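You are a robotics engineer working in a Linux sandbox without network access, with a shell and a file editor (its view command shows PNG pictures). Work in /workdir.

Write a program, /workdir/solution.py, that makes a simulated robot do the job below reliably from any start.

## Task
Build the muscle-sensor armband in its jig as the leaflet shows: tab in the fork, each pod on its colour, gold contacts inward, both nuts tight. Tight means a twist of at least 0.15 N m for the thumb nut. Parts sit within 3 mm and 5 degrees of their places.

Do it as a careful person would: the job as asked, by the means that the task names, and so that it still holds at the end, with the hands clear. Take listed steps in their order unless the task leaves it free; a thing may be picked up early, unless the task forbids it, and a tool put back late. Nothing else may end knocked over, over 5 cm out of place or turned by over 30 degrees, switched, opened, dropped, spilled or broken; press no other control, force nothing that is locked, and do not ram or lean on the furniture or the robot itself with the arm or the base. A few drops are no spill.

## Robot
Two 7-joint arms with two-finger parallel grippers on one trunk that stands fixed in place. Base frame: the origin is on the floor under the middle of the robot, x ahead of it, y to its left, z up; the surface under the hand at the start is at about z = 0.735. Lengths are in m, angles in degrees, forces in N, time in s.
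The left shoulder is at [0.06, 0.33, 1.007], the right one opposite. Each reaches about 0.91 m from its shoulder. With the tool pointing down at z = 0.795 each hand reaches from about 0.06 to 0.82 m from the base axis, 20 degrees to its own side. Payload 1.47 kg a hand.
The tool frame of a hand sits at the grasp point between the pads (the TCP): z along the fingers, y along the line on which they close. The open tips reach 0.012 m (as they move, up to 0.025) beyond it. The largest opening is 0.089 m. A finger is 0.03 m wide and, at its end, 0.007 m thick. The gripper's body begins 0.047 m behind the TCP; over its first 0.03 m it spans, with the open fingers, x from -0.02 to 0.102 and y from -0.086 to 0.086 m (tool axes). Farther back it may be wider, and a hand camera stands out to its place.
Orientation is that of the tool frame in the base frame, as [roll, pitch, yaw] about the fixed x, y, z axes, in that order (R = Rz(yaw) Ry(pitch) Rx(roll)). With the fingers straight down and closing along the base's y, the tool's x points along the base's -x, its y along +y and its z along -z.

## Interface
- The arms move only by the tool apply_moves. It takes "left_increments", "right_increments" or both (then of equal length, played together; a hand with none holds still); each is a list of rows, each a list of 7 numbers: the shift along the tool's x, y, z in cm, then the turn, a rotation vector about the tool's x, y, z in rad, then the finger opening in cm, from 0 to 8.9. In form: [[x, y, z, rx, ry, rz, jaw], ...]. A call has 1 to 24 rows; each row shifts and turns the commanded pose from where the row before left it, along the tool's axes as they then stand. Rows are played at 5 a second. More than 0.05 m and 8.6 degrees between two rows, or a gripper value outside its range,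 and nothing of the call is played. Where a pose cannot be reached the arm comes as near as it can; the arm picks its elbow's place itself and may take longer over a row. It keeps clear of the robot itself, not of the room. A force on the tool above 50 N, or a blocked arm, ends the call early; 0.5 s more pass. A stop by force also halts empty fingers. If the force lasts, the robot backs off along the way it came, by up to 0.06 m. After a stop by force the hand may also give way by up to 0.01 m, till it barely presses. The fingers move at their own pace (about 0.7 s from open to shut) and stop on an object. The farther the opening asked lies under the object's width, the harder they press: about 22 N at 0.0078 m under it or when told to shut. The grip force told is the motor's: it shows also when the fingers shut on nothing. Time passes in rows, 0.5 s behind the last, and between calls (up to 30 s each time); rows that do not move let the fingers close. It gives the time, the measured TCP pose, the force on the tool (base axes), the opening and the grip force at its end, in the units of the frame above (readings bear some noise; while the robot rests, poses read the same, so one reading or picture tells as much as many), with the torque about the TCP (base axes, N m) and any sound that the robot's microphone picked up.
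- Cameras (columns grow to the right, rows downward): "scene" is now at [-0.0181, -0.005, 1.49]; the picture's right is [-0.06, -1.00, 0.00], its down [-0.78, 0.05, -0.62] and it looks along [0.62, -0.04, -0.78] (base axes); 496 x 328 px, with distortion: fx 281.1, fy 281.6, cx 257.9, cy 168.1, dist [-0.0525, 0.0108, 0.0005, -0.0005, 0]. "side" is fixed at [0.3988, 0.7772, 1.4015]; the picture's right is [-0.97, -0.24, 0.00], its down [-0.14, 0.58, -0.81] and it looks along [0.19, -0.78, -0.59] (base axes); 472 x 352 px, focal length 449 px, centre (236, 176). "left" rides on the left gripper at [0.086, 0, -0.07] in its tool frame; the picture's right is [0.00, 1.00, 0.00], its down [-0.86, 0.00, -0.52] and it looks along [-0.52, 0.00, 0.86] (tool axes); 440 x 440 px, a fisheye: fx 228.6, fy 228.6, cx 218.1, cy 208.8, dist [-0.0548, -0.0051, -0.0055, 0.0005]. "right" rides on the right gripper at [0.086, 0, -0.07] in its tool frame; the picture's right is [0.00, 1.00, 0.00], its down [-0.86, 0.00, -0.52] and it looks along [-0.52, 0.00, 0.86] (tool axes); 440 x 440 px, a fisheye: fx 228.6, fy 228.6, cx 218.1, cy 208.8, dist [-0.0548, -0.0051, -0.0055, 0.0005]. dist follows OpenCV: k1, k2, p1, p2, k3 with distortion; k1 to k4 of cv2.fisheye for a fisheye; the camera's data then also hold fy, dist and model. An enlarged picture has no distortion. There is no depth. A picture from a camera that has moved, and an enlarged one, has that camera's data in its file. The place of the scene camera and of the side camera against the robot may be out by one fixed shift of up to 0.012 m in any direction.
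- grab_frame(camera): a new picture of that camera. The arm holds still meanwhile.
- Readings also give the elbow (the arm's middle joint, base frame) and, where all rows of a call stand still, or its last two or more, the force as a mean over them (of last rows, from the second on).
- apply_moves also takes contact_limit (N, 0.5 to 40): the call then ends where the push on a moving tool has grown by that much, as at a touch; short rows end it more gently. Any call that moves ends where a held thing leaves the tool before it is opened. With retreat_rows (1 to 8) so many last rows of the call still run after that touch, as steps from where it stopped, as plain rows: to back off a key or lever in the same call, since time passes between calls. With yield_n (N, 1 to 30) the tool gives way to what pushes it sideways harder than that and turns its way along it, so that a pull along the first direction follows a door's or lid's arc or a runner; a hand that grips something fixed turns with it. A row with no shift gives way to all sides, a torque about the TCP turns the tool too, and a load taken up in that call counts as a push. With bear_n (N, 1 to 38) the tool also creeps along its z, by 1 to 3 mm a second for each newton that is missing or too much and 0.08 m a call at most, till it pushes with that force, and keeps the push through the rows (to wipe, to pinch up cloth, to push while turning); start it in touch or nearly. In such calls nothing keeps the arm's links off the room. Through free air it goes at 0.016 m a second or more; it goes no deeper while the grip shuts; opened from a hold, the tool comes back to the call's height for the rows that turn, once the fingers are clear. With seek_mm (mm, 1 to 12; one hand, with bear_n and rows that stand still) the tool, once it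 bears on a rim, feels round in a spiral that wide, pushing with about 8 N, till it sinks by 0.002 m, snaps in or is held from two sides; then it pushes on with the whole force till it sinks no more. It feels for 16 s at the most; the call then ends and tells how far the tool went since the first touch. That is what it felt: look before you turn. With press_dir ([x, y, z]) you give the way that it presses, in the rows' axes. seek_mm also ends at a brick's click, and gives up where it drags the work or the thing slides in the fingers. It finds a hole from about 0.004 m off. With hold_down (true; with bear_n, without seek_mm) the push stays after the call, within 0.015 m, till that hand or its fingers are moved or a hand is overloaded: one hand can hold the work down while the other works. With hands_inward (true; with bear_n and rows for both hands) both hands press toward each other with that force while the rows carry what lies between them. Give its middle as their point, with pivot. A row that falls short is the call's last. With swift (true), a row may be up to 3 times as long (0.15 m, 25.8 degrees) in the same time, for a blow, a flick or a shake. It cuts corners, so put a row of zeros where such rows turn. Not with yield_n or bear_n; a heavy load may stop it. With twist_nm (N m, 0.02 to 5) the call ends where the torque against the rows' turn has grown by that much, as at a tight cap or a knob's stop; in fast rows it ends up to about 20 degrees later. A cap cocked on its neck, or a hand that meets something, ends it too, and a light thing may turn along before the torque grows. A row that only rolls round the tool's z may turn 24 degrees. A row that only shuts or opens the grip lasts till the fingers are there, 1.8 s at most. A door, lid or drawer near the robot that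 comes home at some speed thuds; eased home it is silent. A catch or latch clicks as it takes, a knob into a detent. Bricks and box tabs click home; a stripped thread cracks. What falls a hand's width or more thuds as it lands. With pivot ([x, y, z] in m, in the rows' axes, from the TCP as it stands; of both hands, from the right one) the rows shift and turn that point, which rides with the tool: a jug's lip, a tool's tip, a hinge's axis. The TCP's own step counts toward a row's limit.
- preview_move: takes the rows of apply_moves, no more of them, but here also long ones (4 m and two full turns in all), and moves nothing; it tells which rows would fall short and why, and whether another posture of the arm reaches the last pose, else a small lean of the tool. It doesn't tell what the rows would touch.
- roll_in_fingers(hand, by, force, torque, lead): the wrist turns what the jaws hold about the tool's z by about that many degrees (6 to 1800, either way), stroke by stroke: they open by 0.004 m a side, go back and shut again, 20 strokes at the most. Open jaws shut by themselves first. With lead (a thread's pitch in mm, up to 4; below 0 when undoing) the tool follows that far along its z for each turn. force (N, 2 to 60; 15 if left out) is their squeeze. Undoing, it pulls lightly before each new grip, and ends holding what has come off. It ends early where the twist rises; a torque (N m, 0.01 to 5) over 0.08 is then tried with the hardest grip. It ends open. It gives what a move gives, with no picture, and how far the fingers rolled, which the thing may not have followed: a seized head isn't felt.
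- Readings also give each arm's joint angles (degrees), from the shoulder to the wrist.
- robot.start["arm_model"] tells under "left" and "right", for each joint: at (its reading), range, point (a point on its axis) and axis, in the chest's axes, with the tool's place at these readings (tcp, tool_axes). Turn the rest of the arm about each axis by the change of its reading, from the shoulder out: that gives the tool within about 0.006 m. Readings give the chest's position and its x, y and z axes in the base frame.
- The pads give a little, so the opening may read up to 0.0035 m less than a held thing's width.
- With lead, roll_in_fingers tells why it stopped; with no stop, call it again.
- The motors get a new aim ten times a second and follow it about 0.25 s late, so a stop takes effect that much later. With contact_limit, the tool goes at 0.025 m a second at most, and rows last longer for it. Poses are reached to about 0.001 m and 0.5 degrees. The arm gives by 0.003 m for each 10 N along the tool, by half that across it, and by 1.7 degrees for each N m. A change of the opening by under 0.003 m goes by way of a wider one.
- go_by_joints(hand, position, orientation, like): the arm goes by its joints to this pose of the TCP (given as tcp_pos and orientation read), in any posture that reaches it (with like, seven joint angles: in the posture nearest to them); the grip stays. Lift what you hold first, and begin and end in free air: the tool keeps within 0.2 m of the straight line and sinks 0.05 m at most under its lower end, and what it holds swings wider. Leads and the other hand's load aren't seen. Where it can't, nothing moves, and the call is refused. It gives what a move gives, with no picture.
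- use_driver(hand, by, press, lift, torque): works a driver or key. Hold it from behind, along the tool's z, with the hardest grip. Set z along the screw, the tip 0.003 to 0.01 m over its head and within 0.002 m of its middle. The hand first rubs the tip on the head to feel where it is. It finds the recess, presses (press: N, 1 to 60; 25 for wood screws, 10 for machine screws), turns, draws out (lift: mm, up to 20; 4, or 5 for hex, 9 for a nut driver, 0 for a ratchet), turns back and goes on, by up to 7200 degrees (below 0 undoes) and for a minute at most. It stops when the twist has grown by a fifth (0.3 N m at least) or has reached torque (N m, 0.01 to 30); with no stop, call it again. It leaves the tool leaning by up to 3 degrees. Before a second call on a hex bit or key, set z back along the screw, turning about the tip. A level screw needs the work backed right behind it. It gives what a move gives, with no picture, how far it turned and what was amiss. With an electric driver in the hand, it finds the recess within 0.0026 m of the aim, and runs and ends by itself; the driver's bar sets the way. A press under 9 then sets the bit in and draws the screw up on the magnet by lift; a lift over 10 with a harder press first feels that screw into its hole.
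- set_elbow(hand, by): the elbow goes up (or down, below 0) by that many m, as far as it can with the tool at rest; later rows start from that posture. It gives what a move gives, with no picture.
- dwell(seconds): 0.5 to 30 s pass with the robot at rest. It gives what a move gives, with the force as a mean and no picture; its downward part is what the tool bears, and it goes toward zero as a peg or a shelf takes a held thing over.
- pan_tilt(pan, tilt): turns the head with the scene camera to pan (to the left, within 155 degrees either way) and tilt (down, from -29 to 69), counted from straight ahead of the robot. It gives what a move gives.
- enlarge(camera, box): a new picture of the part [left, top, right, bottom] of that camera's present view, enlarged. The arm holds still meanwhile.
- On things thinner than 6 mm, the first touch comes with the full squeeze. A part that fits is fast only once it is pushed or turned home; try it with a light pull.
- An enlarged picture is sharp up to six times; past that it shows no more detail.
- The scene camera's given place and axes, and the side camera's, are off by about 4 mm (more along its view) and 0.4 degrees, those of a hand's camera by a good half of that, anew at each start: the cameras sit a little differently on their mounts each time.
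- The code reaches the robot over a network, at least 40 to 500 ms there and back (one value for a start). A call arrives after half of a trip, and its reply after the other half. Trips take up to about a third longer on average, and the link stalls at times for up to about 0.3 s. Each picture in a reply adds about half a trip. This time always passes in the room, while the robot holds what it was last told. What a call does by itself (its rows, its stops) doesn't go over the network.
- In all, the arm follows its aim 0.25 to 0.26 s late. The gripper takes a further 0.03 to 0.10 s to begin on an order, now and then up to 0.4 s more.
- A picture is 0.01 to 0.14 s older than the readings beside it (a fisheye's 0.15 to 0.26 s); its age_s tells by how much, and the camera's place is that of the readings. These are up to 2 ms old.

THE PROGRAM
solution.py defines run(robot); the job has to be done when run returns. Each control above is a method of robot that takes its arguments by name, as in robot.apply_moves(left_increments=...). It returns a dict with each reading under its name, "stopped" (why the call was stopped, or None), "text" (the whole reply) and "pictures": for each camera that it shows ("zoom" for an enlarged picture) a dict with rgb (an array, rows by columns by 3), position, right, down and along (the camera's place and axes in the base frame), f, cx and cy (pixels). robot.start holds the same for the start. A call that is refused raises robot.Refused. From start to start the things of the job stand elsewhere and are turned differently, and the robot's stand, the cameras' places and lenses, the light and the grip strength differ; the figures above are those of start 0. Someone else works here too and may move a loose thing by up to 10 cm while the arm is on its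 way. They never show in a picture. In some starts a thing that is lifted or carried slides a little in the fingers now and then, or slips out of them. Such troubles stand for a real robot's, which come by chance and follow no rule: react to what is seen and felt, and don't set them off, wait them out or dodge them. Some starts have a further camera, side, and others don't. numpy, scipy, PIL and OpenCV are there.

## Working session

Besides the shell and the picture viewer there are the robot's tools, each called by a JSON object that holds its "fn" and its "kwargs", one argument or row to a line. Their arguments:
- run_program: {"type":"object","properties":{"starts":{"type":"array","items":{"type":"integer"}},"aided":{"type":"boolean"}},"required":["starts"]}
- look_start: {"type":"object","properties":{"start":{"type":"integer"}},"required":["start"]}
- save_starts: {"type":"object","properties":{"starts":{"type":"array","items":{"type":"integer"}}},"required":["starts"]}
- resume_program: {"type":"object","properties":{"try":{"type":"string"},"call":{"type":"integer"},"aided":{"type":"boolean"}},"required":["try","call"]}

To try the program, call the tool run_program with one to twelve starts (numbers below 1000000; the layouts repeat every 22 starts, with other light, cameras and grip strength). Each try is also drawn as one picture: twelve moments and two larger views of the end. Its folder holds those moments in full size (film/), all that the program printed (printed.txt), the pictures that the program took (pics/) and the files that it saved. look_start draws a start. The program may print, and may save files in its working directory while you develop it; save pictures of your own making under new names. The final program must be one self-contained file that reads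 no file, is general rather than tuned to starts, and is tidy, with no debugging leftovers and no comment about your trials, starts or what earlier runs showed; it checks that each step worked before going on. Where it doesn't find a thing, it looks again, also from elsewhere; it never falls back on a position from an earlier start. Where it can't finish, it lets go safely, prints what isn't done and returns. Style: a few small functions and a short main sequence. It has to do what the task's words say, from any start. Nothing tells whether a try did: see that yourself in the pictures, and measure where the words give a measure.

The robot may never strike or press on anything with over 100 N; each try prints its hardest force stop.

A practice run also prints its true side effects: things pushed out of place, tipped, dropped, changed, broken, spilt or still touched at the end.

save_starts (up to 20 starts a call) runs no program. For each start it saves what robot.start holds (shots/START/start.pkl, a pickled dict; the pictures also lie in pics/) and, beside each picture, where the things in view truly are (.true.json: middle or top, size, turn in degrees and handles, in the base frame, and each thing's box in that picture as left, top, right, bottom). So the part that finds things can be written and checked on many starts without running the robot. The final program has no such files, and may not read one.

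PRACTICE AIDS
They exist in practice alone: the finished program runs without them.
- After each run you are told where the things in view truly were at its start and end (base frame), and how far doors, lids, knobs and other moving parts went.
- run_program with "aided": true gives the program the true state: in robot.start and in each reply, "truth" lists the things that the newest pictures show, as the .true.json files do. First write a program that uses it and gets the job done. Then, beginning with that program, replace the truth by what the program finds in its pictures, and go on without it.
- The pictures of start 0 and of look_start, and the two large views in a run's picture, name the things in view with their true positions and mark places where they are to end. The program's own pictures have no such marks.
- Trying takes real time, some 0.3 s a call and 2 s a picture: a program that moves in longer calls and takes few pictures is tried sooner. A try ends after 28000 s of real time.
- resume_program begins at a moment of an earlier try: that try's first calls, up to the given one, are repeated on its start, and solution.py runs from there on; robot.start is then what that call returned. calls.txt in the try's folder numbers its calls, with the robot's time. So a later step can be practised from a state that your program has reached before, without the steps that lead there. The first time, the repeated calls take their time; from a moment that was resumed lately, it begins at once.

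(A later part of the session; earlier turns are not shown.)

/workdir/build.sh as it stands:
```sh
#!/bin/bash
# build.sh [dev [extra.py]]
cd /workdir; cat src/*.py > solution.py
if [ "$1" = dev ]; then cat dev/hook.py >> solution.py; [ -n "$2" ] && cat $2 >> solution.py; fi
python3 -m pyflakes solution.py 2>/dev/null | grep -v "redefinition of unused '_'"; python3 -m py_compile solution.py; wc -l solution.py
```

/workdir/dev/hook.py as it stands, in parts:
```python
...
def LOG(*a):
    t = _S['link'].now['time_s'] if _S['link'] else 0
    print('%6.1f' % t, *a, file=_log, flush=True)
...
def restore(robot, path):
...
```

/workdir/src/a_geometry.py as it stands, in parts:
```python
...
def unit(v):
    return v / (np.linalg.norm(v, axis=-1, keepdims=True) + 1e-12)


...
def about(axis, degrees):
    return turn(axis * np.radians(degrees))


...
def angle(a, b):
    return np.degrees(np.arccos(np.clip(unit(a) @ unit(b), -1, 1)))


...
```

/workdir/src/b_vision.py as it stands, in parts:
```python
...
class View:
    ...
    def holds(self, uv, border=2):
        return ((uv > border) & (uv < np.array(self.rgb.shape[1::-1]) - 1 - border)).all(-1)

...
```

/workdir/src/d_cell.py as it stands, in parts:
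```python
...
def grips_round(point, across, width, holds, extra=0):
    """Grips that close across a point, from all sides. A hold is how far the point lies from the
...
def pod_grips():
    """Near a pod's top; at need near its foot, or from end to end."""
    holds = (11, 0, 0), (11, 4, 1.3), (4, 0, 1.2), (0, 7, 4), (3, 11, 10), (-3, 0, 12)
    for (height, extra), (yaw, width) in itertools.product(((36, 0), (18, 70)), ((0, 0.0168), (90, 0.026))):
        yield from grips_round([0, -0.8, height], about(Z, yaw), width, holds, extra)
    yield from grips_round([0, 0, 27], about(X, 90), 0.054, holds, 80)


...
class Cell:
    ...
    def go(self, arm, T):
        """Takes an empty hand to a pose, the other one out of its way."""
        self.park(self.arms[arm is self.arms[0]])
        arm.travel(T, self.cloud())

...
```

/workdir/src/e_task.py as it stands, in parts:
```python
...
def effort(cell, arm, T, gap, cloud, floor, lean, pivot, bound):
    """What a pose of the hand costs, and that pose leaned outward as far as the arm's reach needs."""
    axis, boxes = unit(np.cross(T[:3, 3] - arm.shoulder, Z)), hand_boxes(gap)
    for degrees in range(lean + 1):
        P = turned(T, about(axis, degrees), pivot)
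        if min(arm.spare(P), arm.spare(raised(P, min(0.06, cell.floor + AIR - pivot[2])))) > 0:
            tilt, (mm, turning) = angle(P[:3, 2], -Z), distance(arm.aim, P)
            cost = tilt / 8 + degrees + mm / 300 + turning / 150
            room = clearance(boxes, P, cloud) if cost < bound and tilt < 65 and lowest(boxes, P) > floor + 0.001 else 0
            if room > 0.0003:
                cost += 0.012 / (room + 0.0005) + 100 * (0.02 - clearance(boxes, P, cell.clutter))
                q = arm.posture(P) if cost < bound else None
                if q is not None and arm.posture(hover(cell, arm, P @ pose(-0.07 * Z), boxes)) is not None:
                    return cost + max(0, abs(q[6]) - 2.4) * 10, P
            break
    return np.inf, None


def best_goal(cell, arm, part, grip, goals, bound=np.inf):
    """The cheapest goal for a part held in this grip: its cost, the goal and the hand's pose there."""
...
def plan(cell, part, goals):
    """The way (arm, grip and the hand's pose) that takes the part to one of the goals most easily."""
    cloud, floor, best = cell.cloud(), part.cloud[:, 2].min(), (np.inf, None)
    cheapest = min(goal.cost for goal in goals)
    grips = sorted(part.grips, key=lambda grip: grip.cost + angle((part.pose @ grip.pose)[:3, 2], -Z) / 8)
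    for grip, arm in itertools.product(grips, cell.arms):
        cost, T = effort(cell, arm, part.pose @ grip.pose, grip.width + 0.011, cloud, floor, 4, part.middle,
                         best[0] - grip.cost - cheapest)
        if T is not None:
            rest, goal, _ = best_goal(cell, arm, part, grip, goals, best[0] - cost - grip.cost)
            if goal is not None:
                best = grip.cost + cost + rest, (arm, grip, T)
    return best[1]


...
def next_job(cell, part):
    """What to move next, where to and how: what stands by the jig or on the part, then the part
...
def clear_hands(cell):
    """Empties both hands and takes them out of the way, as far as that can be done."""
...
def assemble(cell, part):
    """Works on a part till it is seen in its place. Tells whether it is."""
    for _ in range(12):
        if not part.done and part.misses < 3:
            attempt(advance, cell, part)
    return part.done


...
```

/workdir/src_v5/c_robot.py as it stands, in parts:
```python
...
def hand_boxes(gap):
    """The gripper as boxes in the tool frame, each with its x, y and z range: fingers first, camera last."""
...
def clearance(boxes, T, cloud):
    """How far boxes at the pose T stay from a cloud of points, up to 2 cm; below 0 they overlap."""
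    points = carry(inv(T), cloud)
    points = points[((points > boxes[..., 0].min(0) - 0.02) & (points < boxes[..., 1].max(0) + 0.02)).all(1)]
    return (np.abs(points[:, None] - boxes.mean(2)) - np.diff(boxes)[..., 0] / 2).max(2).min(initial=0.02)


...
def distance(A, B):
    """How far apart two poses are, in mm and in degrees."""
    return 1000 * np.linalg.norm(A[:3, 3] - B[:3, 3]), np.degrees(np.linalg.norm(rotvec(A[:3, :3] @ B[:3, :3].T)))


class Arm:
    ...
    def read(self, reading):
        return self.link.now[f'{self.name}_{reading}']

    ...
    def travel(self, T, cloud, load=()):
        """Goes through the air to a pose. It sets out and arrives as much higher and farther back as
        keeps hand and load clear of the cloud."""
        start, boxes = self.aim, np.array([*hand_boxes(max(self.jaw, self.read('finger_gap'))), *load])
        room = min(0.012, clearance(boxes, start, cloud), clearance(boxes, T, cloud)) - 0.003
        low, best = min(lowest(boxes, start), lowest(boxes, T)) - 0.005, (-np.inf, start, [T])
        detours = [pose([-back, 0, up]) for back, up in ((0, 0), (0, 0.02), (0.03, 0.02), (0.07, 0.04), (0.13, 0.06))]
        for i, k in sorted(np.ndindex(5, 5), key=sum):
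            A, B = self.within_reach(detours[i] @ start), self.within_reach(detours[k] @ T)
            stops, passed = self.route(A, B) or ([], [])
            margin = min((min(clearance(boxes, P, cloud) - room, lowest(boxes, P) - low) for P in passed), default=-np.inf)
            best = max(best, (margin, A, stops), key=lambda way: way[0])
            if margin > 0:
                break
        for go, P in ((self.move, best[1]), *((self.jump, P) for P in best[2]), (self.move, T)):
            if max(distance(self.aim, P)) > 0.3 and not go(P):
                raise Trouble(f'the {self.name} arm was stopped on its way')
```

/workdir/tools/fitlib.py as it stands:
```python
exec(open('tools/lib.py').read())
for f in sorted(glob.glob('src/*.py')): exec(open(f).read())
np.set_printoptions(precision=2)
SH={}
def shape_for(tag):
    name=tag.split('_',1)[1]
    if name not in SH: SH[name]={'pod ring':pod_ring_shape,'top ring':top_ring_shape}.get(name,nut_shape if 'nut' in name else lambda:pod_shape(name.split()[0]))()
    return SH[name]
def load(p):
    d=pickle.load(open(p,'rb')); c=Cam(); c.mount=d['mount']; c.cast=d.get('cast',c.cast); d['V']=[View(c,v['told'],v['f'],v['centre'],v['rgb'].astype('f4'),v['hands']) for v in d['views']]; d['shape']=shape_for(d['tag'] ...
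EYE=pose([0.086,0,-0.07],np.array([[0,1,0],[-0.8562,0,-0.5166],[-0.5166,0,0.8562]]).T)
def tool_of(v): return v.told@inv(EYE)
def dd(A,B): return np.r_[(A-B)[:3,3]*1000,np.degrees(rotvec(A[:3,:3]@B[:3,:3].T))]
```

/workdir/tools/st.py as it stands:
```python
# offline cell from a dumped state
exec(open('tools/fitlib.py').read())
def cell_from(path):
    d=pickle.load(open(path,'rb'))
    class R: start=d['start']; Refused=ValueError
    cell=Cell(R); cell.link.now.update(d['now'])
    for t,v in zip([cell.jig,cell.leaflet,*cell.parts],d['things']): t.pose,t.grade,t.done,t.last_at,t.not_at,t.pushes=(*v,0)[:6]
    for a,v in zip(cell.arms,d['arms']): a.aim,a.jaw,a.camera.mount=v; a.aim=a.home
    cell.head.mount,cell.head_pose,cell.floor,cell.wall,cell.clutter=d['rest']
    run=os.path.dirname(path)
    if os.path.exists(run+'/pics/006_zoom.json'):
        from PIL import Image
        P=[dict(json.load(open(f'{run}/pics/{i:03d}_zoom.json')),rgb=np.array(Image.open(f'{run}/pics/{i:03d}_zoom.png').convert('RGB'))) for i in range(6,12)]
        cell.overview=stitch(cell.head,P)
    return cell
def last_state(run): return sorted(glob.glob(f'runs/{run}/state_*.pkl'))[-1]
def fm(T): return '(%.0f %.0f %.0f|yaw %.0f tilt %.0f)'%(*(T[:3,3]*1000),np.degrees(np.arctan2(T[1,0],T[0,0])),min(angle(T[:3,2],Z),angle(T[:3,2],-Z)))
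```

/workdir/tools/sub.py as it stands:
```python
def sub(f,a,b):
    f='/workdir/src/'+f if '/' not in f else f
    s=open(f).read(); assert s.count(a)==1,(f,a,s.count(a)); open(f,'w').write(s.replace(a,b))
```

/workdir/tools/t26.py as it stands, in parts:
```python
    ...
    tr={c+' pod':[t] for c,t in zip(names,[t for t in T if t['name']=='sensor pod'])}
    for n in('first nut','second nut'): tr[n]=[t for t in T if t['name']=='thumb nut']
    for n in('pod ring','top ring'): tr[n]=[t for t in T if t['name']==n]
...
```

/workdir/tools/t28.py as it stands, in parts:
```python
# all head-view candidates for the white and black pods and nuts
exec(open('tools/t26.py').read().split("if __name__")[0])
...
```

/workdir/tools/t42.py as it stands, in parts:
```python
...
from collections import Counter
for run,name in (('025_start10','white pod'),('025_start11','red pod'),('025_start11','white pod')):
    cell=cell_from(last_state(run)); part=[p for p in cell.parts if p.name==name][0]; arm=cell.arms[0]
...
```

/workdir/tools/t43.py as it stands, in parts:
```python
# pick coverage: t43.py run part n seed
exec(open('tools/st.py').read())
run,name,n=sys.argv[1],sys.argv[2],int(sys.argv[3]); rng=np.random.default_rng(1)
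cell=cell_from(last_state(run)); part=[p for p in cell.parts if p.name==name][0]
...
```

```bash
cd /workdir && cat > /tmp/e.py <<'EOF'
exec(open('/workdir/tools/sub.py').read())
sub('e_task.py', "    for degrees in range(lean + 1):\n", "    for degrees in (d for d in (0, 1, 2, 3, 4, 5, 7, 9, 13, 17, 22) if d <= lean):\n")
sub('e_task.py', "cost = tilt / 8 + degrees + mm", "cost = tilt / 8 + degrees + degrees ** 3 / 60 + mm")
sub('e_task.py', '''    grips = sorted(part.grips, key=lambda grip: grip.cost + angle((part.pose @ grip.pose)[:3, 2], -Z) / 8)
    for grip, arm in itertools.product(grips, cell.arms):
        cost, T = effort(cell, arm, part.pose @ grip.pose, grip.width + 0.011, cloud, floor, 4, part.middle,
''', '''    grips = [(angle((part.pose @ grip.pose)[:3, 2], -Z), grip) for grip in part.grips]
    grips = [grip for tilt, grip in sorted(grips, key=lambda g: g[0] / 8 + g[1].cost) if tilt < 65]
    for grip, arm in itertools.product(grips, cell.arms):
        cost, T = effort(cell, arm, part.pose @ grip.pose, grip.width + 0.011, cloud, floor, 22, part.middle,
''')
sub('e_task.py', '''    axis, boxes = unit(np.cross(T[:3, 3] - arm.shoulder, Z)), hand_boxes(gap)
''', '''    if bound < 0:
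        return np.inf, None
    axis, boxes = unit(np.cross(T[:3, 3] - arm.shoulder, Z)), hand_boxes(gap)
''')
EOF
python3 /tmp/e.py; export OMP_NUM_THREADS=1; python3 tools/t43.py 025_start10 'white pod' 100; python3 tools/t43.py 025_start10 'first nut' 40; grep -c . /tmp/reg.txt; grep '<<<' /tmp/reg.txt | grep -v nut
```

```text
fail rest 3 [ 946. -360.  743.] axis [0.25 0.97] reach 0.886 gap 155
fail rest 1 [ 852. -135.  744.] axis [-0.06  1.  ] reach 0.816 gap 43
fail rest 2 [947. 443. 748.] axis [-0.85  0.53] reach 0.894 gap 161
fail rest 3 [905. 407. 743.] axis [-0.57  0.82] reach 0.848 gap 118
fail rest 0 [ 952. -377.  762.] axis [0. 0.] reach 0.893 gap 151
fail rest 1 [916. 599. 744.] axis [ 0.95 -0.32] reach 0.897 gap 206
fail rest 1 [ 928. -175.  744.] axis [-0.51 -0.86] reach 0.882 gap 127
fail rest 1 [913. 506. 744.] axis [-0.56 -0.83] reach 0.871 gap 140
fail rest 4 [903. 569. 748.] axis [ 0.85 -0.52] reach 0.877 gap 183
fail rest 3 [ 951. -235.  743.] axis [-0.9  -0.44] reach 0.895 gap 162
fail rest 4 [ 905. -151.  748.] axis [-0.27 -0.96] reach 0.864 gap 96
fail rest 3 [937. 452. 743.] axis [0.33 0.94] reach 0.886 gap 157
failed 12 of 100 0.9 s each
fail rest 2 [ 946. -360.  742.] axis [-0.  0.] reach 0.886 gap 172
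fail rest 1 [ 852. -135.  746.] axis [-1.   -0.06] reach 0.816 gap 51
fail rest 2 [928. 479. 742.] axis [-0.  0.] reach 0.881 gap 160
fail rest 1 [947. 443. 746.] axis [-0.53 -0.85] reach 0.894 gap 172
fail rest 0 [ 952. -377.  742.] axis [0. 0.] reach 0.893 gap 155
failed 5 of 40 1.5 s each
97
start3/o015.pkl inspect_white pod g 0.28 m 60 share [0.71 0.7 ] tbl 2.5 tilt 89 [ -0.2   0.5   0.3  12.1   0.9 178.8] 34s <<<
start3/o016.pkl inspect_white pod g 0.32 m 41 share [0.89 0.87] tbl 2.5 tilt 92 [ 5.8 35.2  3.1  2.8 12.7  1.3] 37s <<<
start7/o014.pkl inspect_white pod g 0.42 m 57 share [0.86 0.84] tbl 2.5 tilt 91 [   1.2   -7.6  -15.7 -139.9    3.8  110. ] 26s <<<
start7/o015.pkl inspect_white pod g 0.41 m 62 share [0.87 0.87] tbl 2.5 tilt 64 [  -1.9    0.     2.3   45.  -146.6  -91.5] 24s <<<
start7/o016.pkl inspect_white pod g 0.54 m 98 share [0.89 0.77] tbl 2.5 tilt 90 [   7.3   -6.6  -11.1   37.9   -1.2 -175.4] 24s <<<
```

```bash
cd /workdir && cat > tools/t44.py <<'EOF'
exec(open('tools/st.py').read())
for run,name in (('025_start10','white pod'),('025_start11','red pod'),('025_start11','white pod'),('025_start11','black pod'),('025_start11','purple pod'),('025_start16','second nut')):
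    cell=cell_from(last_state(run)); part=[p for p in cell.parts if p.name==name][0]; t=time.time()
    if run=='025_start11' and name=='white pod': cell.parts[4].pose=None
    try: mover,goals,(arm,g,T)=next_job(cell,part)
    except Exception as e: print(run,name,'FAIL',repr(e)); continue
    c,goal,G=best_goal(cell,arm,mover,g,goals)
    print(run,name,mover.name,arm.name,'grip',fm(g.pose),g.width,g.cost,'T',fm(T),'clear %.1f'%(1000*clearance(hand_boxes(g.width+0.011),T,cell.leaflet.cloud)),'goal',fm(goal.pose),goal.seat,fm(G),'%.1f'%c,'%.1fs'%(time.time()-t))
EOF
OMP_NUM_THREADS=1 python3 tools/t44.py
```

```text
025_start10 white pod white pod left grip (25 -1 12|yaw 0 tilt 60) 0.0168 74 T (769 320 776|yaw 23 tilt 27) clear 0.8 goal (513 98 748|yaw -45 tilt 90) False (501 97 773|yaw 180 tilt 30) 115.5 2.3s
025_start11 red pod red pod left grip (-20 -1 16|yaw 180 tilt 45) 0.0168 12 T (837 447 768|yaw -7 tilt 45) clear 2.1 goal (509 174 748|yaw 108 tilt 90) False (493 175 768|yaw -180 tilt 45) 118.4 2.1s
025_start11 white pod white pod left grip (0 22 23|yaw 90 tilt 45) 0.026 4 T (885 495 766|yaw -28 tilt 48) clear 20.0 goal (509 174 744|yaw -90 tilt 90) False (486 174 766|yaw 180 tilt 45) 118.4 1.9s
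025_start11 black pod black pod left grip (0 -1 50|yaw 180 tilt 0) 0.0168 0 T (450 -80 785|yaw -23 tilt 0) clear 20.0 goal (674 158 744|yaw 144 tilt 0) True (674 159 794|yaw -36 tilt 0) 3.2 2.0s
025_start11 purple pod purple pod left grip (0 -1 50|yaw -90 tilt 0) 0.026 0 T (685 394 785|yaw 18 tilt 0) clear 20.0 goal (654 217 744|yaw 72 tilt 0) True (655 217 794|yaw -18 tilt 0) 2.6 1.1s
025_start16 second nut second nut right grip (0 0 29|yaw 120 tilt 0) 0.0218 0 T (498 26 765|yaw -0 tilt 0) clear 20.0 goal (704 -3 799|yaw -120 tilt 0) True (704 -3 828|yaw 0 tilt 2) 7.6 6.0s
```

```bash
cd /workdir && for s in 11 12 13 14 15 16; do echo == $s; grep -B7 "TROUBLE.*\(stopped on\|not in the fingers\)" runs/025_start$s/log.txt | grep -v "TRANSFER\|survey\| state \|inspect" | sed -e "s/'orientation.*stopped:/... stopped:/; s/ ey .*//" | cut -c1-215; done
```

```text
== 11
 235.6      jump 107 left (694.1 104.9 855.1|yaw -123.3 tilt 0.1) d[-0.3 -0.1  0. ] r[-0.3  0.1 -0. ] elbow [0.297, 0.2488, 1.1661] True
 236.8      move 108 left 1 {'step': 0.01} (694.1 103.8 834.4|yaw -123.3 tilt 0.3) d[ 0.  -1.1 -0.7] r[-0.3 -0.  -0. ] F [0.2, 0.0, 0.2] gap 37.4 0.1
 240.0      move 109 left 1 {'step': 0.004, 'contact_limit': 5} (694.2 104.8 786.7|yaw -123.3 tilt 0.2) d[ 0.2 -0.1  1.6] r[-0.2 -0.1 -0. ] F [1.0, 0.6, -0.8] gap 37.4 0.1
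 241.0      move 110 left 1 {} (693.9 105.0 786.4|yaw -123.2 tilt 0.1) d[-0.1  0.1  1.3] r[ 0.  -0.   0.1] F [-0.1, -0.1, 0.2] gap 26.0 21.0
 242.8      move 111 left 2 {'step': 0.015} (693.7 104.8 873.1|yaw -123.3 tilt 0.1) d[-0.3 -0.1  0.8] r[ 0. -0. -0.] F [0.1, -0.1, -0.1] gap 26.0 20.8
 244.6      jump 112 left (493.4 53.4 872.3|yaw -135.0 tilt 0.0) d[-0.3 -0.1  0.7] r[0.1 0.1 0.1] elbow [0.164, 0.265, 1.2772] True
 246.2   measure blue pod o019 g0.00 m4 (495.2 63.2 822.8|yaw -44.9 tilt 0.9) in tool d[-7.4  5.6 -0.1] r[-0.5 -0.7  0. ] 
 246.2 TROUBLE the blue pod is not in the fingers
--
 317.5      jump 138 left (714.2 240.0 863.1|yaw -128.5 tilt 0.2) d[ 0.4 -0.3 -0.2] r[-0.2  0.  -0.2] elbow [0.2971, 0.2969, 1.182] True
 318.6      move 139 left 1 {'step': 0.01} (714.2 238.6 844.2|yaw -128.7 tilt 0.1) d[-0.  -1.4  1.1] r[-0.1 -0.  -0.2] F [0.5, 0.1, -0.1] gap 36.7 0.0
 321.8      move 140 left 1 {'step': 0.004, 'contact_limit': 5} (716.2 240.9 791.9|yaw -128.7 tilt 0.1) d[ 1.9  0.8 -1.2] r[-0.2  0.  -0.2] F [0.1, 0.5, 1.0] gap 36.7 0.1
 322.8      move 141 left 1 {} (716.3 241.0 792.0|yaw -128.7 tilt 0.1) d[ 2.   0.9 -1.1] r[-0.2  0.  -0.2] F [0.0, -0.1, 0.2] gap 26.1 20.9
 324.8      move 142 left 2 {'step': 0.015} (713.7 240.6 870.9|yaw -128.7 tilt 0.0) d[-0.6  0.5 -1.4] r[-0.1  0.1 -0.2] F [-0.4, -0.9, -0.3] gap 26.1 21.0
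 327.1    call 143 go_by_joints {'hand': 'left', 'position': [0.48656568542494943, 0.19056568542494984, 0.872264383497573], ... stopped: stopped (left hand): the held thing left the tool; the commanded pose is now t
 327.1      jump 143 left (486.6 190.6 872.3|yaw -135.0 tilt 0.0) d[1.5 0.5 0.3] r[-0.2 -0.2  0.1] elbow [0.1263, 0.312, 1.2974] False
 327.1 TROUBLE the left arm was stopped on its way
== 12
 447.8      move 208 right 1 {'step': 0.02} (580.8 -104.7 847.8|yaw 64.3 tilt 0.8) d[ 1.  -0.2  0.3] r[ 0. -0.  0.] F [0.1, 0.6, 0.0] gap 37.2 0.1
 449.5   plan yellow pod ('right', '(-0.0 -28.8 36.0|yaw -90.0 tilt 90.0)', 0.026, '(545.0 -86.1 772.6|yaw 63.9 tilt 0.0)') real 1.4
 457.4      jump 211 right (545.0 -86.1 847.0|yaw 63.9 tilt 0.0) d[ 0.3  0.2 -0.5] r[-0.1 -0.2  0.1] elbow [0.2034, -0.2621, 1.2589] True
 458.6      move 212 right 1 {'step': 0.01} (544.2 -85.3 822.4|yaw 64.0 tilt 0.1) d[-0.8  0.8 -0.2] r[-0.1 -0.1  0.1] F [-0.1, -0.1, 0.6] gap 37.2 0.2
 461.9      move 213 right 1 {'step': 0.004, 'contact_limit': 5} (546.7 -86.0 773.6|yaw 64.0 tilt 0.1) d[1.7 0.1 1. ] r[-0.1 -0.1  0.1] F [-0.8, 0.6, -0.6] gap 37.2 0.1
 463.1      move 214 right 1 {} (547.6 -85.5 775.9|yaw 64.0 tilt 0.3) d[2.6 0.6 3.3] r[ 0.1 -0.3  0.1] F [-0.1, 0.2, 4.7] gap 0.0 22.1
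 463.1 TROUBLE the yellow pod is not in the fingers
--
 484.3      move 228 right 1 {'step': 0.02} (581.9 -103.2 846.6|yaw 64.2 tilt 0.2) d[ 1.   0.4 -0.4] r[0.1 0.2 0.3] F [-0.5, 0.0, -1.0] gap 36.8 0.0
 486.0   plan yellow pod ('right', '(-0.0 -28.8 36.0|yaw -90.0 tilt 90.0)', 0.026, '(547.2 -86.5 772.6|yaw 63.3 tilt 0.0)') real 3.3
 494.7      jump 231 right (547.2 -86.5 847.0|yaw 63.3 tilt 0.0) d[ 1.1 -0.5  0.6] r[ 0.2  0.  -0. ] elbow [0.2024, -0.262, 1.2575] True
 496.7      move 232 right 1 {'step': 0.01} (547.4 -86.8 821.9|yaw 63.3 tilt 0.1) d[ 0.2 -0.3 -0.7] r[ 0.2  0.1 -0. ] F [0.3, 0.2, 0.1] gap 36.8 0.1
 500.0      move 233 right 1 {'step': 0.004, 'contact_limit': 5} (546.4 -86.2 773.8|yaw 63.3 tilt 0.2) d[-0.8  0.3  1.2] r[ 0.2  0.  -0. ] F [-0.3, 0.1, 0.5] gap 36.8 0.0
 501.2      move 234 right 1 {} (546.9 -85.8 775.8|yaw 63.3 tilt 0.3) d[-0.3  0.7  3.2] r[ 0.3 -0.  -0. ] F [-0.1, -0.1, 4.4] gap 0.0 21.7
 501.2 TROUBLE the yellow pod is not in the fingers
--
 520.9      move 248 right 1 {'step': 0.02} (582.2 -104.6 846.9|yaw 63.2 tilt 0.1) d[-0.7 -0.2 -0.1] r[-0.   0.2 -0.1] F [-0.2, -0.1, -0.2] gap 36.8 0.1
 522.5   plan yellow pod ('right', '(-0.0 -28.8 36.0|yaw -90.0 tilt 90.0)', 0.026, '(547.7 -86.8 772.3|yaw 63.4 tilt 0.0)') real 1.3
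 528.9      jump 251 right (547.7 -86.8 847.0|yaw 63.4 tilt 0.0) d[ 0.  -0.1 -0.1] r[-0.2  0.1 -0.3] elbow [0.2052, -0.2621, 1.2593] True
 530.1      move 252 right 1 {'step': 0.01} (547.3 -88.1 823.5|yaw 63.2 tilt 0.1) d[-0.4 -1.3  1.2] r[-0.1  0.1 -0.2] F [0.3, -0.4, 0.2] gap 36.8 0.0
 533.4      move 253 right 1 {'step': 0.004, 'contact_limit': 5} (548.1 -85.2 772.4|yaw 63.2 tilt 0.1) d[0.4 1.6 0.1] r[-0.1  0.1 -0.2] F [-0.1, 0.2, 0.8] gap 36.8 0.2
 534.8      move 254 right 1 {} (549.1 -85.2 775.9|yaw 63.2 tilt 0.1) d[1.4 1.6 3.6] r[-0.1 -0.1 -0.2] F [-0.6, -0.8, 5.0] gap 0.0 22.5
 534.8 TROUBLE the yellow pod is not in the fingers
--
1392.3      move 678 right 1 {'step': 0.02} (863.3 -236.5 853.1|yaw 29.4 tilt 31.0) d[-0.   0.2  1.4] r[ 0.1 -0.   0.1] F [-1.1, -0.3, 0.2] gap 32.5 0.1
1394.0   plan first nut ('right', '(-3.7 -2.2 33.0|yaw 30.0 tilt 30.0)', 0.0218, '(873.4 -185.6 768.8|yaw 29.3 tilt 29.9)') real 4.1
1403.2      jump 681 right (842.9 -202.4 851.4|yaw 29.3 tilt 29.9) d[ 0.7 -1.2  0.6] r[-0.  -0.3 -0. ] elbow [0.3308, -0.2963, 1.1276] True
1405.0      move 682 right 1 {'step': 0.01} (851.0 -198.9 812.9|yaw 29.4 tilt 29.9) d[-0.6 -1.3  0.8] r[-0.  -0.1  0. ] F [-0.4, 0.4, -0.8] gap 32.5 0.0
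1409.0      move 683 right 1 {'step': 0.004, 'contact_limit': 5} (874.1 -186.3 769.2|yaw 29.4 tilt 29.9) d[ 0.7 -0.7  0.4] r[-0.  -0.1  0. ] F [0.7, -0.5, 0.8] gap 32.5 0.2
1410.1      move 684 right 1 {} (874.0 -185.5 768.9|yaw 29.4 tilt 29.9) d[0.6 0.1 0.1] r[-0.  -0.1  0. ] F [0.1, 0.1, -0.3] gap 0.1 23.1
1410.1 TROUBLE the first nut is not in the fingers
== 13
2013.2   plan red pod ('left', '(0.2 -0.8 50.6|yaw -0.0 tilt 15.0)', 0.0168, '(799.9 542.7 785.4|yaw 21.7 tilt 14.9)') real 1.5
2020.0      jump 796 left (783.2 536.0 853.0|yaw 21.7 tilt 14.9) d[ 0.3 -1.8  0.2] r[-0.1 -0.1 -0.3] elbow [0.3206, 0.3996, 1.1337] True
2021.1      move 797 left 1 {'step': 0.01} (787.7 538.0 833.2|yaw 21.6 tilt 14.8) d[-0.2  0.  -0.5] r[-0.1  0.1 -0.1] F [-0.2, 0.4, -0.2] gap 27.5 0.1
2024.4      move 798 left 1 {'step': 0.004, 'contact_limit': 5} (799.2 542.4 786.1|yaw 21.6 tilt 14.9) d[-0.7 -0.3  0.7] r[-0.  -0.  -0.1] F [-0.1, -0.5, 0.3] gap 27.5 0.1
2025.5      move 799 left 1 {} (799.1 542.4 785.7|yaw 21.6 tilt 14.9) d[-0.8 -0.3  0.3] r[-0.  -0.  -0.1] F [-0.1, 0.4, -0.1] gap 16.9 28.0
2027.8      move 800 left 2 {'step': 0.015} (800.6 542.6 875.8|yaw 21.6 tilt 14.8) d[ 0.7 -0.1 -0.6] r[-0.1  0.1 -0.1] F [0.1, -1.0, -0.2] gap 0.0 22.8
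2027.8 TROUBLE the red pod is not in the fingers
--
2282.1      jump 906 right (486.2 72.8 854.9|yaw 45.6 tilt 0.2) d[-0.6  0.1 -0.2] r[-0.1 -0.3 -0. ] elbow [0.1942, -0.2027, 1.2403] True
2283.5      move 907 right 1 {'step': 0.01} (485.5 73.5 834.2|yaw 45.6 tilt 0.2) d[-0.7  0.6 -0.7] r[-0.2 -0.2 -0. ] F [-0.5, -0.8, 0.3] gap 27.3 0.0
2286.8      move 908 right 1 {'step': 0.004, 'contact_limit': 5} (485.8 72.5 784.9|yaw 45.6 tilt 0.3) d[-0.4 -0.6 -0. ] r[-0.1 -0.3 -0. ] F [0.7, 0.0, 0.1] gap 27.3 0.1
2287.9      move 909 right 1 {} (485.8 72.5 785.0|yaw 45.6 tilt 0.3) d[-0.4 -0.6  0.1] r[-0.1 -0.3 -0. ] F [0.3, 0.2, -0.4] gap 16.8 28.2
2290.0      move 910 right 2 {'step': 0.015} (486.9 71.2 871.5|yaw 45.6 tilt 0.3) d[ 0.7 -1.9 -0.6] r[-0.   0.2 -0. ] F [0.7, 0.0, 0.2] gap 16.8 28.3
2292.4    call 911 go_by_joints {'hand': 'right', 'position': [0.621538841759998, 0.1060328708261348, 0.8720316300492258], ... stopped: stopped (right hand): the held thing left the tool; the commanded pose is now t
2292.4      jump 911 right (621.5 106.0 872.0|yaw 143.7 tilt 0.1) d[-30.7   1.1   5.3] r[ -0.1   0.1 -31.4] elbow [0.2626, -0.1621, 1.1483] False
2292.4 TROUBLE the right arm was stopped on its way
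--
2414.1      jump 957 right (508.1 85.2 854.8|yaw 59.1 tilt 0.2) d[ 0.3 -0.4  0.3] r[ 0.1 -0.3 -0.1] elbow [0.2117, -0.195, 1.2229] True
2415.2      move 958 right 1 {'step': 0.01} (507.3 85.4 834.5|yaw 59.1 tilt 0.1) d[-0.8  0.2 -0.3] r[ 0.1 -0.2 -0. ] F [-1.0, -0.3, -0.4] gap 28.1 0.0
2418.5      move 959 right 1 {'step': 0.004, 'contact_limit': 5} (508.1 86.1 785.1|yaw 59.1 tilt 0.1) d[0.2 0.9 0.3] r[ 0.  -0.1 -0. ] F [-0.5, -0.1, 0.1] gap 28.1 0.0
2419.6      move 960 right 1 {} (508.0 86.1 785.3|yaw 59.1 tilt 0.1) d[0.1 0.9 0.5] r[ 0.  -0.1 -0. ] F [0.9, 0.1, -0.2] gap 16.7 27.6
2421.6      move 961 right 2 {'step': 0.015} (508.1 86.5 871.1|yaw 59.1 tilt 0.1) d[ 0.2  1.3 -1. ] r[ 0.  -0.1 -0. ] F [0.5, 0.2, -0.1] gap 16.7 27.8
2424.4      jump 962 right (621.5 106.0 872.0|yaw 143.7 tilt 0.1) d[ 0.6  0.5 -0.2] r[-0.  -0.1 -0.1] elbow [0.2863, -0.1538, 1.0915] True
2426.1   measure black pod o106 g0.00 m1 (636.6 99.1 816.5|yaw 143.6 tilt 9.8) in tool d[-15.9   3.5   5.2] r[-0.1 -9.7 -0. ] 
2426.1 TROUBLE the black pod is not in the fingers
--
2828.7      jump 1122 right (479.2 -7.2 854.4|yaw -45.4 tilt 0.2) d[0.1 0.3 0.4] r[-0.1  0.1  0.1] elbow [0.1722, -0.2425, 1.2694] True
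2830.0      move 1123 right 1 {'step': 0.01} (479.2 -7.1 834.6|yaw -45.4 tilt 0.4) d[ 0.  -0.   0.2] r[ 0.1  0.  -0. ] F [-0.3, -0.3, -0.6] gap 28.0 0.1
2833.2      move 1124 right 1 {'step': 0.004, 'contact_limit': 5} (479.5 -7.1 784.5|yaw -45.4 tilt 0.4) d[ 0.2 -0.2  0.1] r[ 0.1  0.  -0. ] F [-0.7, 0.7, 0.0] gap 28.0 0.0
2834.5      move 1125 right 1 {} (479.4 -7.1 784.6|yaw -45.4 tilt 0.4) d[ 0.1 -0.2  0.2] r[ 0.1  0.  -0. ] F [0.5, 0.7, 0.2] gap 17.0 28.2
2836.6      move 1126 right 2 {'step': 0.015} (479.5 -8.3 871.8|yaw -45.4 tilt 0.3) d[ 0.2 -1.4 -0.3] r[ 0.1  0.1 -0. ] F [-0.2, -0.3, -0.3] gap 17.0 27.1
2842.0    call 1127 go_by_joints {'hand': 'right', 'position': [0.621538841759998, 0.1060328708261348, 0.8720316300492258], ... stopped: stopped (right hand): the held thing left the tool; the commanded pose is now 
2842.0      jump 1127 right (621.5 106.0 872.0|yaw 143.7 tilt 0.1) d[ 0.7 -1.6  0.7] r[ 0.   0.3 -0.4] elbow [0.2878, -0.1589, 1.0913] False
2842.0 TROUBLE the right arm was stopped on its way
--
3840.2      jump 1573 right (811.9 -186.3 850.4|yaw 30.0 tilt 16.6) d[ 0.  -1.4 -0.4] r[ 0.  -0.   0.1] elbow [0.3333, -0.2854, 1.1182] True
3842.4      move 1574 right 1 {'step': 0.01} (816.6 -181.9 816.5|yaw 30.1 tilt 16.6) d[-0.2  1.5 -0.2] r[ 0.  -0.   0.1] F [0.8, -0.2, 0.4] gap 33.2 0.1
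3845.7      move 1575 right 1 {'step': 0.004, 'contact_limit': 5} (829.4 -177.9 770.1|yaw 30.1 tilt 16.6) d[ 0.2 -1.5  1.3] r[ 0.  -0.   0.1] F [0.3, 0.3, -0.4] gap 33.2 0.1
3846.8      move 1576 right 1 {} (829.4 -177.9 770.3|yaw 30.1 tilt 16.6) d[ 0.2 -1.5  1.5] r[ 0.  -0.   0.1] F [-0.2, -0.3, -0.7] gap 21.8 27.4
3849.0      move 1577 right 2 {'step': 0.015} (825.3 -179.3 859.8|yaw 30.1 tilt 16.6) d[-0.  -2.2  0.1] r[ 0.  -0.   0.1] F [0.5, 0.3, 0.2] gap 21.8 27.3
3851.5    call 1578 go_by_joints {'hand': 'right', 'position': [0.49934631582256306, 0.07534631582256333, 0.8593703447397554], ... stopped: stopped (right hand): the held thing left the tool; the commanded pose is n
3851.5      jump 1578 right (499.3 75.3 859.4|yaw 45.0 tilt 15.0) d[23.6 -2.2  3.2] r[ 0.3 -0.4 -0.9] elbow [0.1915, -0.2233, 1.2535] False
3851.5 TROUBLE the right arm was stopped on its way
== 14
1984.2      move 860 right 1 {'step': 0.02} (699.5 -263.4 846.9|yaw 0.8 tilt 0.1) d[ 0.4  0.7 -0. ] r[ 0.1 -0.1  0.1] F [-0.1, 0.6, 0.3] gap 32.1 0.0
1985.8   plan second nut ('right', '(6.9 4.0 32.0|yaw -150.0 tilt 0.0)', 0.0218, '(695.5 -224.9 767.3|yaw 1.5 tilt 0.4)') real 6.0
1996.2      jump 863 right (695.9 -224.7 847.1|yaw 1.5 tilt 0.4) d[-0.1 -0.8 -0.4] r[-0.2  0.  -0.3] elbow [0.2898, -0.2932, 1.194] True
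1997.4      move 864 right 1 {'step': 0.01} (695.5 -224.4 818.8|yaw 1.3 tilt 0.4) d[-0.3  0.3  1.5] r[-0.1  0.  -0.2] F [0.2, 0.2, 0.1] gap 32.1 0.0
2000.6      move 865 right 1 {'step': 0.004, 'contact_limit': 5} (695.1 -224.9 767.0|yaw 1.3 tilt 0.4) d[-0.4  0.  -0.3] r[-0.1  0.  -0.2] F [0.0, -0.7, -0.4] gap 32.1 0.0
2001.7      move 866 right 1 {} (695.1 -225.0 767.0|yaw 1.3 tilt 0.4) d[-0.4 -0.1 -0.3] r[-0.1  0.  -0.2] F [0.4, 0.3, -0.1] gap 0.0 16.9
2001.7 TROUBLE the second nut is not in the fingers
== 15
1726.2   plan second nut ('right', '(1.9 0.0 33.3|yaw 180.0 tilt 15.0)', 0.0218, '(831.5 -270.0 767.7|yaw -134.7 tilt 16.6)') real 4.2
1738.9      jump 603 right (816.2 -282.9 850.7|yaw -134.7 tilt 16.6) d[0.1 0.1 0.4] r[-0.   0.  -0.1] elbow [0.3369, -0.3266, 1.1087] True
1740.7      move 604 right 1 {'step': 0.01} (820.5 -278.9 816.8|yaw -134.7 tilt 16.6) d[-0.1  0.3  1.2] r[0.  0.1 0. ] F [0.2, 0.3, -0.6] gap 32.0 0.0
1744.2      move 605 right 1 {'step': 0.004, 'contact_limit': 5} (830.6 -270.3 766.7|yaw -134.7 tilt 16.6) d[-0.9 -0.3 -1. ] r[0.  0.1 0. ] F [-0.6, -0.5, 0.5] gap 32.0 0.1
1745.7      move 606 right 1 {} (830.8 -270.4 767.0|yaw -134.7 tilt 16.6) d[-0.7 -0.4 -0.7] r[-0.  0. -0.] F [0.2, 0.1, 0.1] gap 21.7 22.5
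1748.4      move 607 right 2 {'step': 0.015} (827.4 -270.1 858.0|yaw -134.7 tilt 16.6) d[-2.1  0.  -1.8] r[-0.  0. -0.] F [0.1, -0.7, 0.4] gap 21.7 22.4
1750.4      move 608 right 1 {} (796.9 -270.5 873.8|yaw -134.8 tilt 16.3) d[-2.6 -0.4 -6. ] r[ 0.   0.4 -0. ] F [0.9, -0.6, -2.6] gap 21.7 23.4
1750.4 TROUBLE the right arm was stopped on its way
== 16
1083.1      jump 511 right (724.4 -180.1 847.3|yaw 16.3 tilt 0.2) d[ 0.4 -1.4 -0.3] r[-0.  -0.2  0. ] elbow [0.3117, -0.2768, 1.154] True
1085.2      move 512 right 1 {'step': 0.01} (724.2 -180.4 814.9|yaw 16.3 tilt 0.4) d[-0.3 -0.4 -0.4] r[-0.  -0.2  0. ] F [-0.4, -0.3, 0.5] gap 33.1 0.1
1088.4      move 513 right 1 {'step': 0.004, 'contact_limit': 5} (725.1 -180.4 765.9|yaw 16.3 tilt 0.4) d[ 0.4 -0.5  0.6] r[-0.  -0.2  0. ] F [0.3, 0.0, 0.2] gap 33.0 0.0
1089.4      move 514 right 1 {} (725.2 -180.3 766.0|yaw 16.3 tilt 0.4) d[ 0.5 -0.4  0.7] r[-0.  -0.2  0. ] F [-0.2, -0.4, -0.2] gap 21.4 21.5
1091.4      move 515 right 2 {'step': 0.015} (725.1 -179.3 852.6|yaw 16.3 tilt 0.2) d[0.4 0.6 1.3] r[0. 0. 0.] F [-0.3, 1.2, 0.4] gap 21.4 22.3
1093.1      jump 516 right (498.0 26.0 851.2|yaw -0.0 tilt 0.0) d[-0.6 -0.  -0.6] r[ 0.  -0.1  0.1] elbow [0.1912, -0.2243, 1.2478] True
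1094.7   measure first nut o066 g0.00 m0 (498.8 26.3 820.5|yaw -179.9 tilt 0.0) in tool d[ 0.6 -0.3  1.5] r[-0.   0.1  0.1] 
1094.7 TROUBLE the first nut is not in the fingers
--
1782.5      jump 762 right (498.0 -34.0 851.2|yaw 15.0 tilt 0.0) d[ 0.1 -0.5  0.5] r[ 0.  -0.1  0.1] elbow [0.1799, -0.2497, 1.2682] True
1784.0   measure second nut o095 g0.69 m50 (498.5 -34.8 821.3|yaw 135.0 tilt 0.3) in tool d[0.2 0.6 1. ] r[-0.1 -0.2  0.1] 
1786.1      move 765 right 1 {} (497.9 -34.5 853.1|yaw 15.0 tilt 0.5) d[ 0.2 -0.4  0.3] r[ 0.2  0.2 -0.1] F [0.5, -0.2, 0.8] gap 21.6 21.7
1788.3    call 766 apply_moves {'contact_limit': 4} stopped: stopped in row 8 (right hand): the held thing left the tool; the commanded pose is now the measured one | right joints allow a turn about the tool's z of:
1788.3      move 766 right 2 {'step': 0.004, 'contact_limit': 4} (498.5 -33.6 831.0|yaw 15.1 tilt 0.4) d[ 0.8  0.5 57.4] r[ 0.1  0.1 -0. ] F [0.5, 0.2, 0.0] gap 0.0 17.6
1788.3   lower: sunk -57.4 left 65.4 d[ 0.8  0.5 65.4] r[ 0.1  0.1 -0. ]
1789.5      move 767 right 2 {'step': 0.015} (498.1 -34.4 852.0|yaw 15.1 tilt 0.4) d[ 0.4 -0.3 -0.8] r[ 0.1  0.1 -0. ] F [-0.3, -0.3, 0.5] gap 0.0 17.5
1789.5 TROUBLE the second nut is not in the fingers
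```

```bash
cd /workdir && cat > /tmp/e.py <<'EOF'
exec(open('/workdir/tools/sub.py').read())
sub('d_cell.py', '''    holds = (11, 0, 0), (11, 4, 1.3), (4, 0, 1.2), (0, 7, 4), (3, 11, 10), (-3, 0, 12)
    for (height, extra), (yaw, width) in itertools.product(((36, 0), (18, 70)), ((0, 0.0168), (90, 0.026))):
        yield from grips_round([0, -0.8, height], about(Z, yaw), width, holds, extra)
    yield from grips_round([0, 0, 27], about(X, 90), 0.054, holds, 80)
''','''    holds = (11, 0, 0), (4, 0, 1.2), (3, 11, 10), (11, 4, 1.3), (0, 7, 4), (-3, 0, 12)
    for height, extra in ((36, 0), (18, 70)):
        yield from grips_round([0, -0.8, height], np.eye(3), 0.0168, holds, extra)
        yield from grips_round([0, -0.8, height], about(Z, 90), 0.026, holds[:-1], extra)
    yield from grips_round([0, 0, 27], about(X, 90), 0.054, holds[:3], 80)
''')
sub('c_robot.py', "> 0.3 and not go(P):", "> 0.3 and not go(P) and max(distance(self.pose, P)) > 12:")
sub('e_task.py', "for _ in range(12):\n        if not part.done", "for _ in range(16):\n        if not part.done")
EOF
python3 /tmp/e.py; OMP_NUM_THREADS=1 python3 tools/t44.py; grep " state " runs/025_start10/log.txt | sed -n 8,14p; grep " state " runs/025_start11/log.txt | sed -n 5,11p; grep " state " runs/025_start16/log.txt | sed -n 14,22p; ls dev; grep -c . /tmp/reg.txt; grep '<<<' /tmp/reg.txt | grep -v nut
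```

```text
025_start10 white pod white pod left grip (25 -1 12|yaw 0 tilt 60) 0.0168 74 T (769 320 776|yaw 23 tilt 27) clear 0.8 goal (513 98 748|yaw -45 tilt 90) False (501 97 773|yaw 180 tilt 30) 115.5 1.8s
025_start11 red pod red pod left grip (-20 -1 16|yaw 180 tilt 45) 0.0168 12 T (837 447 768|yaw -7 tilt 45) clear 2.1 goal (509 174 748|yaw 108 tilt 90) False (493 175 768|yaw -180 tilt 45) 118.4 1.8s
025_start11 white pod white pod left grip (0 22 23|yaw 90 tilt 45) 0.026 4 T (885 495 766|yaw -28 tilt 48) clear 20.0 goal (509 174 744|yaw -90 tilt 90) False (486 174 766|yaw 180 tilt 45) 118.4 1.2s
025_start11 black pod black pod left grip (0 -1 50|yaw 180 tilt 0) 0.0168 0 T (450 -80 785|yaw -23 tilt 0) clear 20.0 goal (674 158 744|yaw 144 tilt 0) True (674 159 794|yaw -36 tilt 0) 3.2 1.5s
025_start11 purple pod purple pod left grip (0 -1 50|yaw -90 tilt 0) 0.026 0 T (685 394 785|yaw 18 tilt 0) clear 20.0 goal (654 217 744|yaw 72 tilt 0) True (655 217 794|yaw -18 tilt 0) 2.6 0.9s
025_start16 second nut second nut right grip (0 0 29|yaw 120 tilt 0) 0.0218 0 T (498 26 765|yaw -0 tilt 0) clear 20.0 goal (704 -3 799|yaw -120 tilt 0) True (704 -3 828|yaw 0 tilt 2) 7.6 5.1s
 693.0 state 317
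 763.3 state 352
 817.3 state 376
 926.0 state 408
 952.5 state 423
 977.9 state 438
1004.4 state 453
 465.2 state 211
 538.5 state 245
 611.8 state 279
 680.1 state 312
 715.5 state 329
 746.2 state 344
 774.3 state 359
1100.8 state 521
1206.0 state 563
1293.2 state 605
1511.0 state 642
1582.8 state 676
1659.2 state 709
1734.3 state 742
1794.4 state 770
1856.2 state 802
base0.py
hook.py
kin.py
vis0.py
x.py
x1.py
x2.py
x3.py
x4.py
x5.py
x6.py
x7.py
x8.py
x9.py
111
start3/o015.pkl inspect_white pod g 0.28 m 60 share [0.71 0.7 ] tbl 2.5 tilt 89 [ -0.2   0.5   0.3  12.1   0.9 178.8] 34s <<<
start3/o016.pkl inspect_white pod g 0.32 m 41 share [0.89 0.87] tbl 2.5 tilt 92 [ 5.8 35.2  3.1  2.8 12.7  1.3] 37s <<<
start7/o014.pkl inspect_white pod g 0.42 m 57 share [0.86 0.84] tbl 2.5 tilt 91 [   1.2   -7.6  -15.7 -139.9    3.8  110. ] 26s <<<
start7/o015.pkl inspect_white pod g 0.41 m 62 share [0.87 0.87] tbl 2.5 tilt 64 [  -1.9    0.     2.3   45.  -146.6  -91.5] 24s <<<
start7/o016.pkl inspect_white pod g 0.54 m 98 share [0.89 0.77] tbl 2.5 tilt 90 [   7.3   -6.6  -11.1   37.9   -1.2 -175.4] 24s <<<
start8/o013.pkl inspect_white pod g 0.38 m 58 share [0.83 0.83] tbl 2.5 tilt 78 [ -8.   22.2   3.4 -31.1 -32.7 169.8] 25s <<<
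```

```bash
cd /workdir && cat dev/x9.py | head -20; cat > dev/x10.py <<'EOF'
def run(robot):
    t = robot.start['time_s']
    path, names = {926: ('025_start10/state_0408', ['white pod']), 680: ('025_start11/state_0312', ['red pod', 'black pod', 'white pod']), 1583: ('025_start16/state_0676', ['second nut'])}[min((926, 680, 1583), key=lambda k: abs(k - t))]
    cell = restore(robot, f'/workdir/runs/{path}.pkl'); cell.link.now.update(robot.start)
    for part in cell.parts:
        if part.name in names: print(part.name, assemble(cell, part))
    clear_hands(cell); LOG('END real %.0f' % (_time.time() - _S['t0']))
EOF
./build.sh dev dev/x10.py; grep "o01[456]" runs/017_start7/log.txt | cut -c1-250
```

```text
_lower = lower
def lower(arm, T, entry): return _lower(arm, pose([0.002, -0.001, 0]) @ T, entry)
def run(robot):
    cell = restore(robot, '/workdir/runs/017_start7/state_0641.pkl')
    cell.link.now.update(robot.start)
    try:
        for part in cell.parts[-2:]: assemble(cell, part)
        print('built')
    except Trouble as e: print('gave up', e)
    except Exception: print(_tb.format_exc())
    clear_hands(cell)
1611 solution.py
 173.0   inspect white pod False o014 g0.38 m43 g0.43 m53 g0.42 m53 g0.42 m51 g0.43 m55 (563.6 -29.2 762.8|yaw -151.1 tilt 86.5) d[ -3.2 -54.6   6.9] r[176.3  -3.7  -9. ] truth-mid [ 28.5 -22.7   8.8] tilt 0 yaw 9.0 real 58
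 245.8   inspect white pod False o015 g0.28 m45 g0.26 m46 g0.39 m55 g0.41 m60 g0.41 m60 (609.0 -5.5 764.9|yaw -124.6 tilt 62.6) d[ -3.3 -10.6  13. ] r[-54.2 -24.8 -14.5] truth-mid [  8.  -20.   17.5] tilt 0 yaw 9.0 real 52
 349.9   inspect white pod False o016 g0.36 m24 g0.36 m24 g0.64 m94 g0.65 m95 g0.50 m90 g0.50 m89 g0.50 m89 g0.49 m88 (732.6 184.0 760.7|yaw -0.2 tilt 89.2) d[-31.7  51.9  16.8] r[-22.7 -21.5  86.8] truth-mid [-67.3  88.    1. ] tilt 0 yaw -26.0 real
```

{"fn": "resume_program", "kwargs": {
  "try": "025_start11",
  "call": 312
}}

```text
start 11: the program ran to its end; ended at 2449 s after 792 calls; force stops 0; side effects: none; picture: runs/026_start11/film.png
truly, at the start (base frame, m): pod ring middle [0.539, 0.348, 0.768], turned 121.0 degrees; top ring middle [0.669, -0.019, 0.74], turned 155.0 degrees; sensor pod middle [0.847, 0.443, 0.748], turned -123.0 degrees; sensor pod middle [0.714, 0.239, 0.77], turned -39.0 degrees; sensor pod middle [0.536, 0.129, 0.762], turned -139.0 degrees; sensor pod middle [0.655, 0.486, 0.762], turned 169.0 degrees; sensor pod middle [0.694, 0.104, 0.762], turned 147.0 degrees; sensor pod middle [0.685, 0.393, 0.762], turned -72.0 degrees; sensor pod middle [0.89, 0.492, 0.743], turned -116.0 degrees; sensor pod middle [0.451, -0.081, 0.762], turned -24.0 degrees; thumb nut middle [0.784, -0.158, 0.742], turned 171.0 degrees; thumb nut middle [0.563, 0.201, 0.742], turned -110.0 degrees
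truly, at the end (base frame, m): pod ring middle [0.697, 0.2, 0.776], turned -90.0 degrees; top ring middle [0.669, -0.019, 0.74], turned 155.0 degrees; sensor pod middle [0.498, 0.138, 0.762], turned 45.0 degrees; sensor pod middle [0.66, 0.263, 0.751], turned -56.0 degrees; sensor pod middle [0.829, 0.086, 0.743], turned -4.0 degrees; sensor pod middle [0.809, 0.237, 0.743], turned -1.0 degrees; sensor pod middle [0.489, 0.051, 0.762], turned 135.0 degrees; sensor pod middle [0.685, 0.393, 0.762], turned -72.0 degrees; sensor pod middle [0.655, 0.184, 0.771], turned -72.0 degrees; sensor pod middle [0.674, 0.158, 0.771], turned -36.0 degrees; thumb nut middle [0.784, -0.158, 0.742], turned 171.0 degrees; thumb nut middle [0.563, 0.201, 0.742], turned -110.0 degrees
A step failed: the red pod is not in the fingers.
A step failed: the right arm was stopped on its way.
A step failed: the right arm was stopped on its way.
A step failed: the right arm was stopped on its way.
A step failed: the right arm was stopped on its way.
A step failed: the right arm was stopped on its way.
A step failed: the right arm was stopped on its way.
red pod False
A step failed: the black pod is not in the fingers.
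black pod True
A step failed: the left arm was stopped on its way.
white pod True
```

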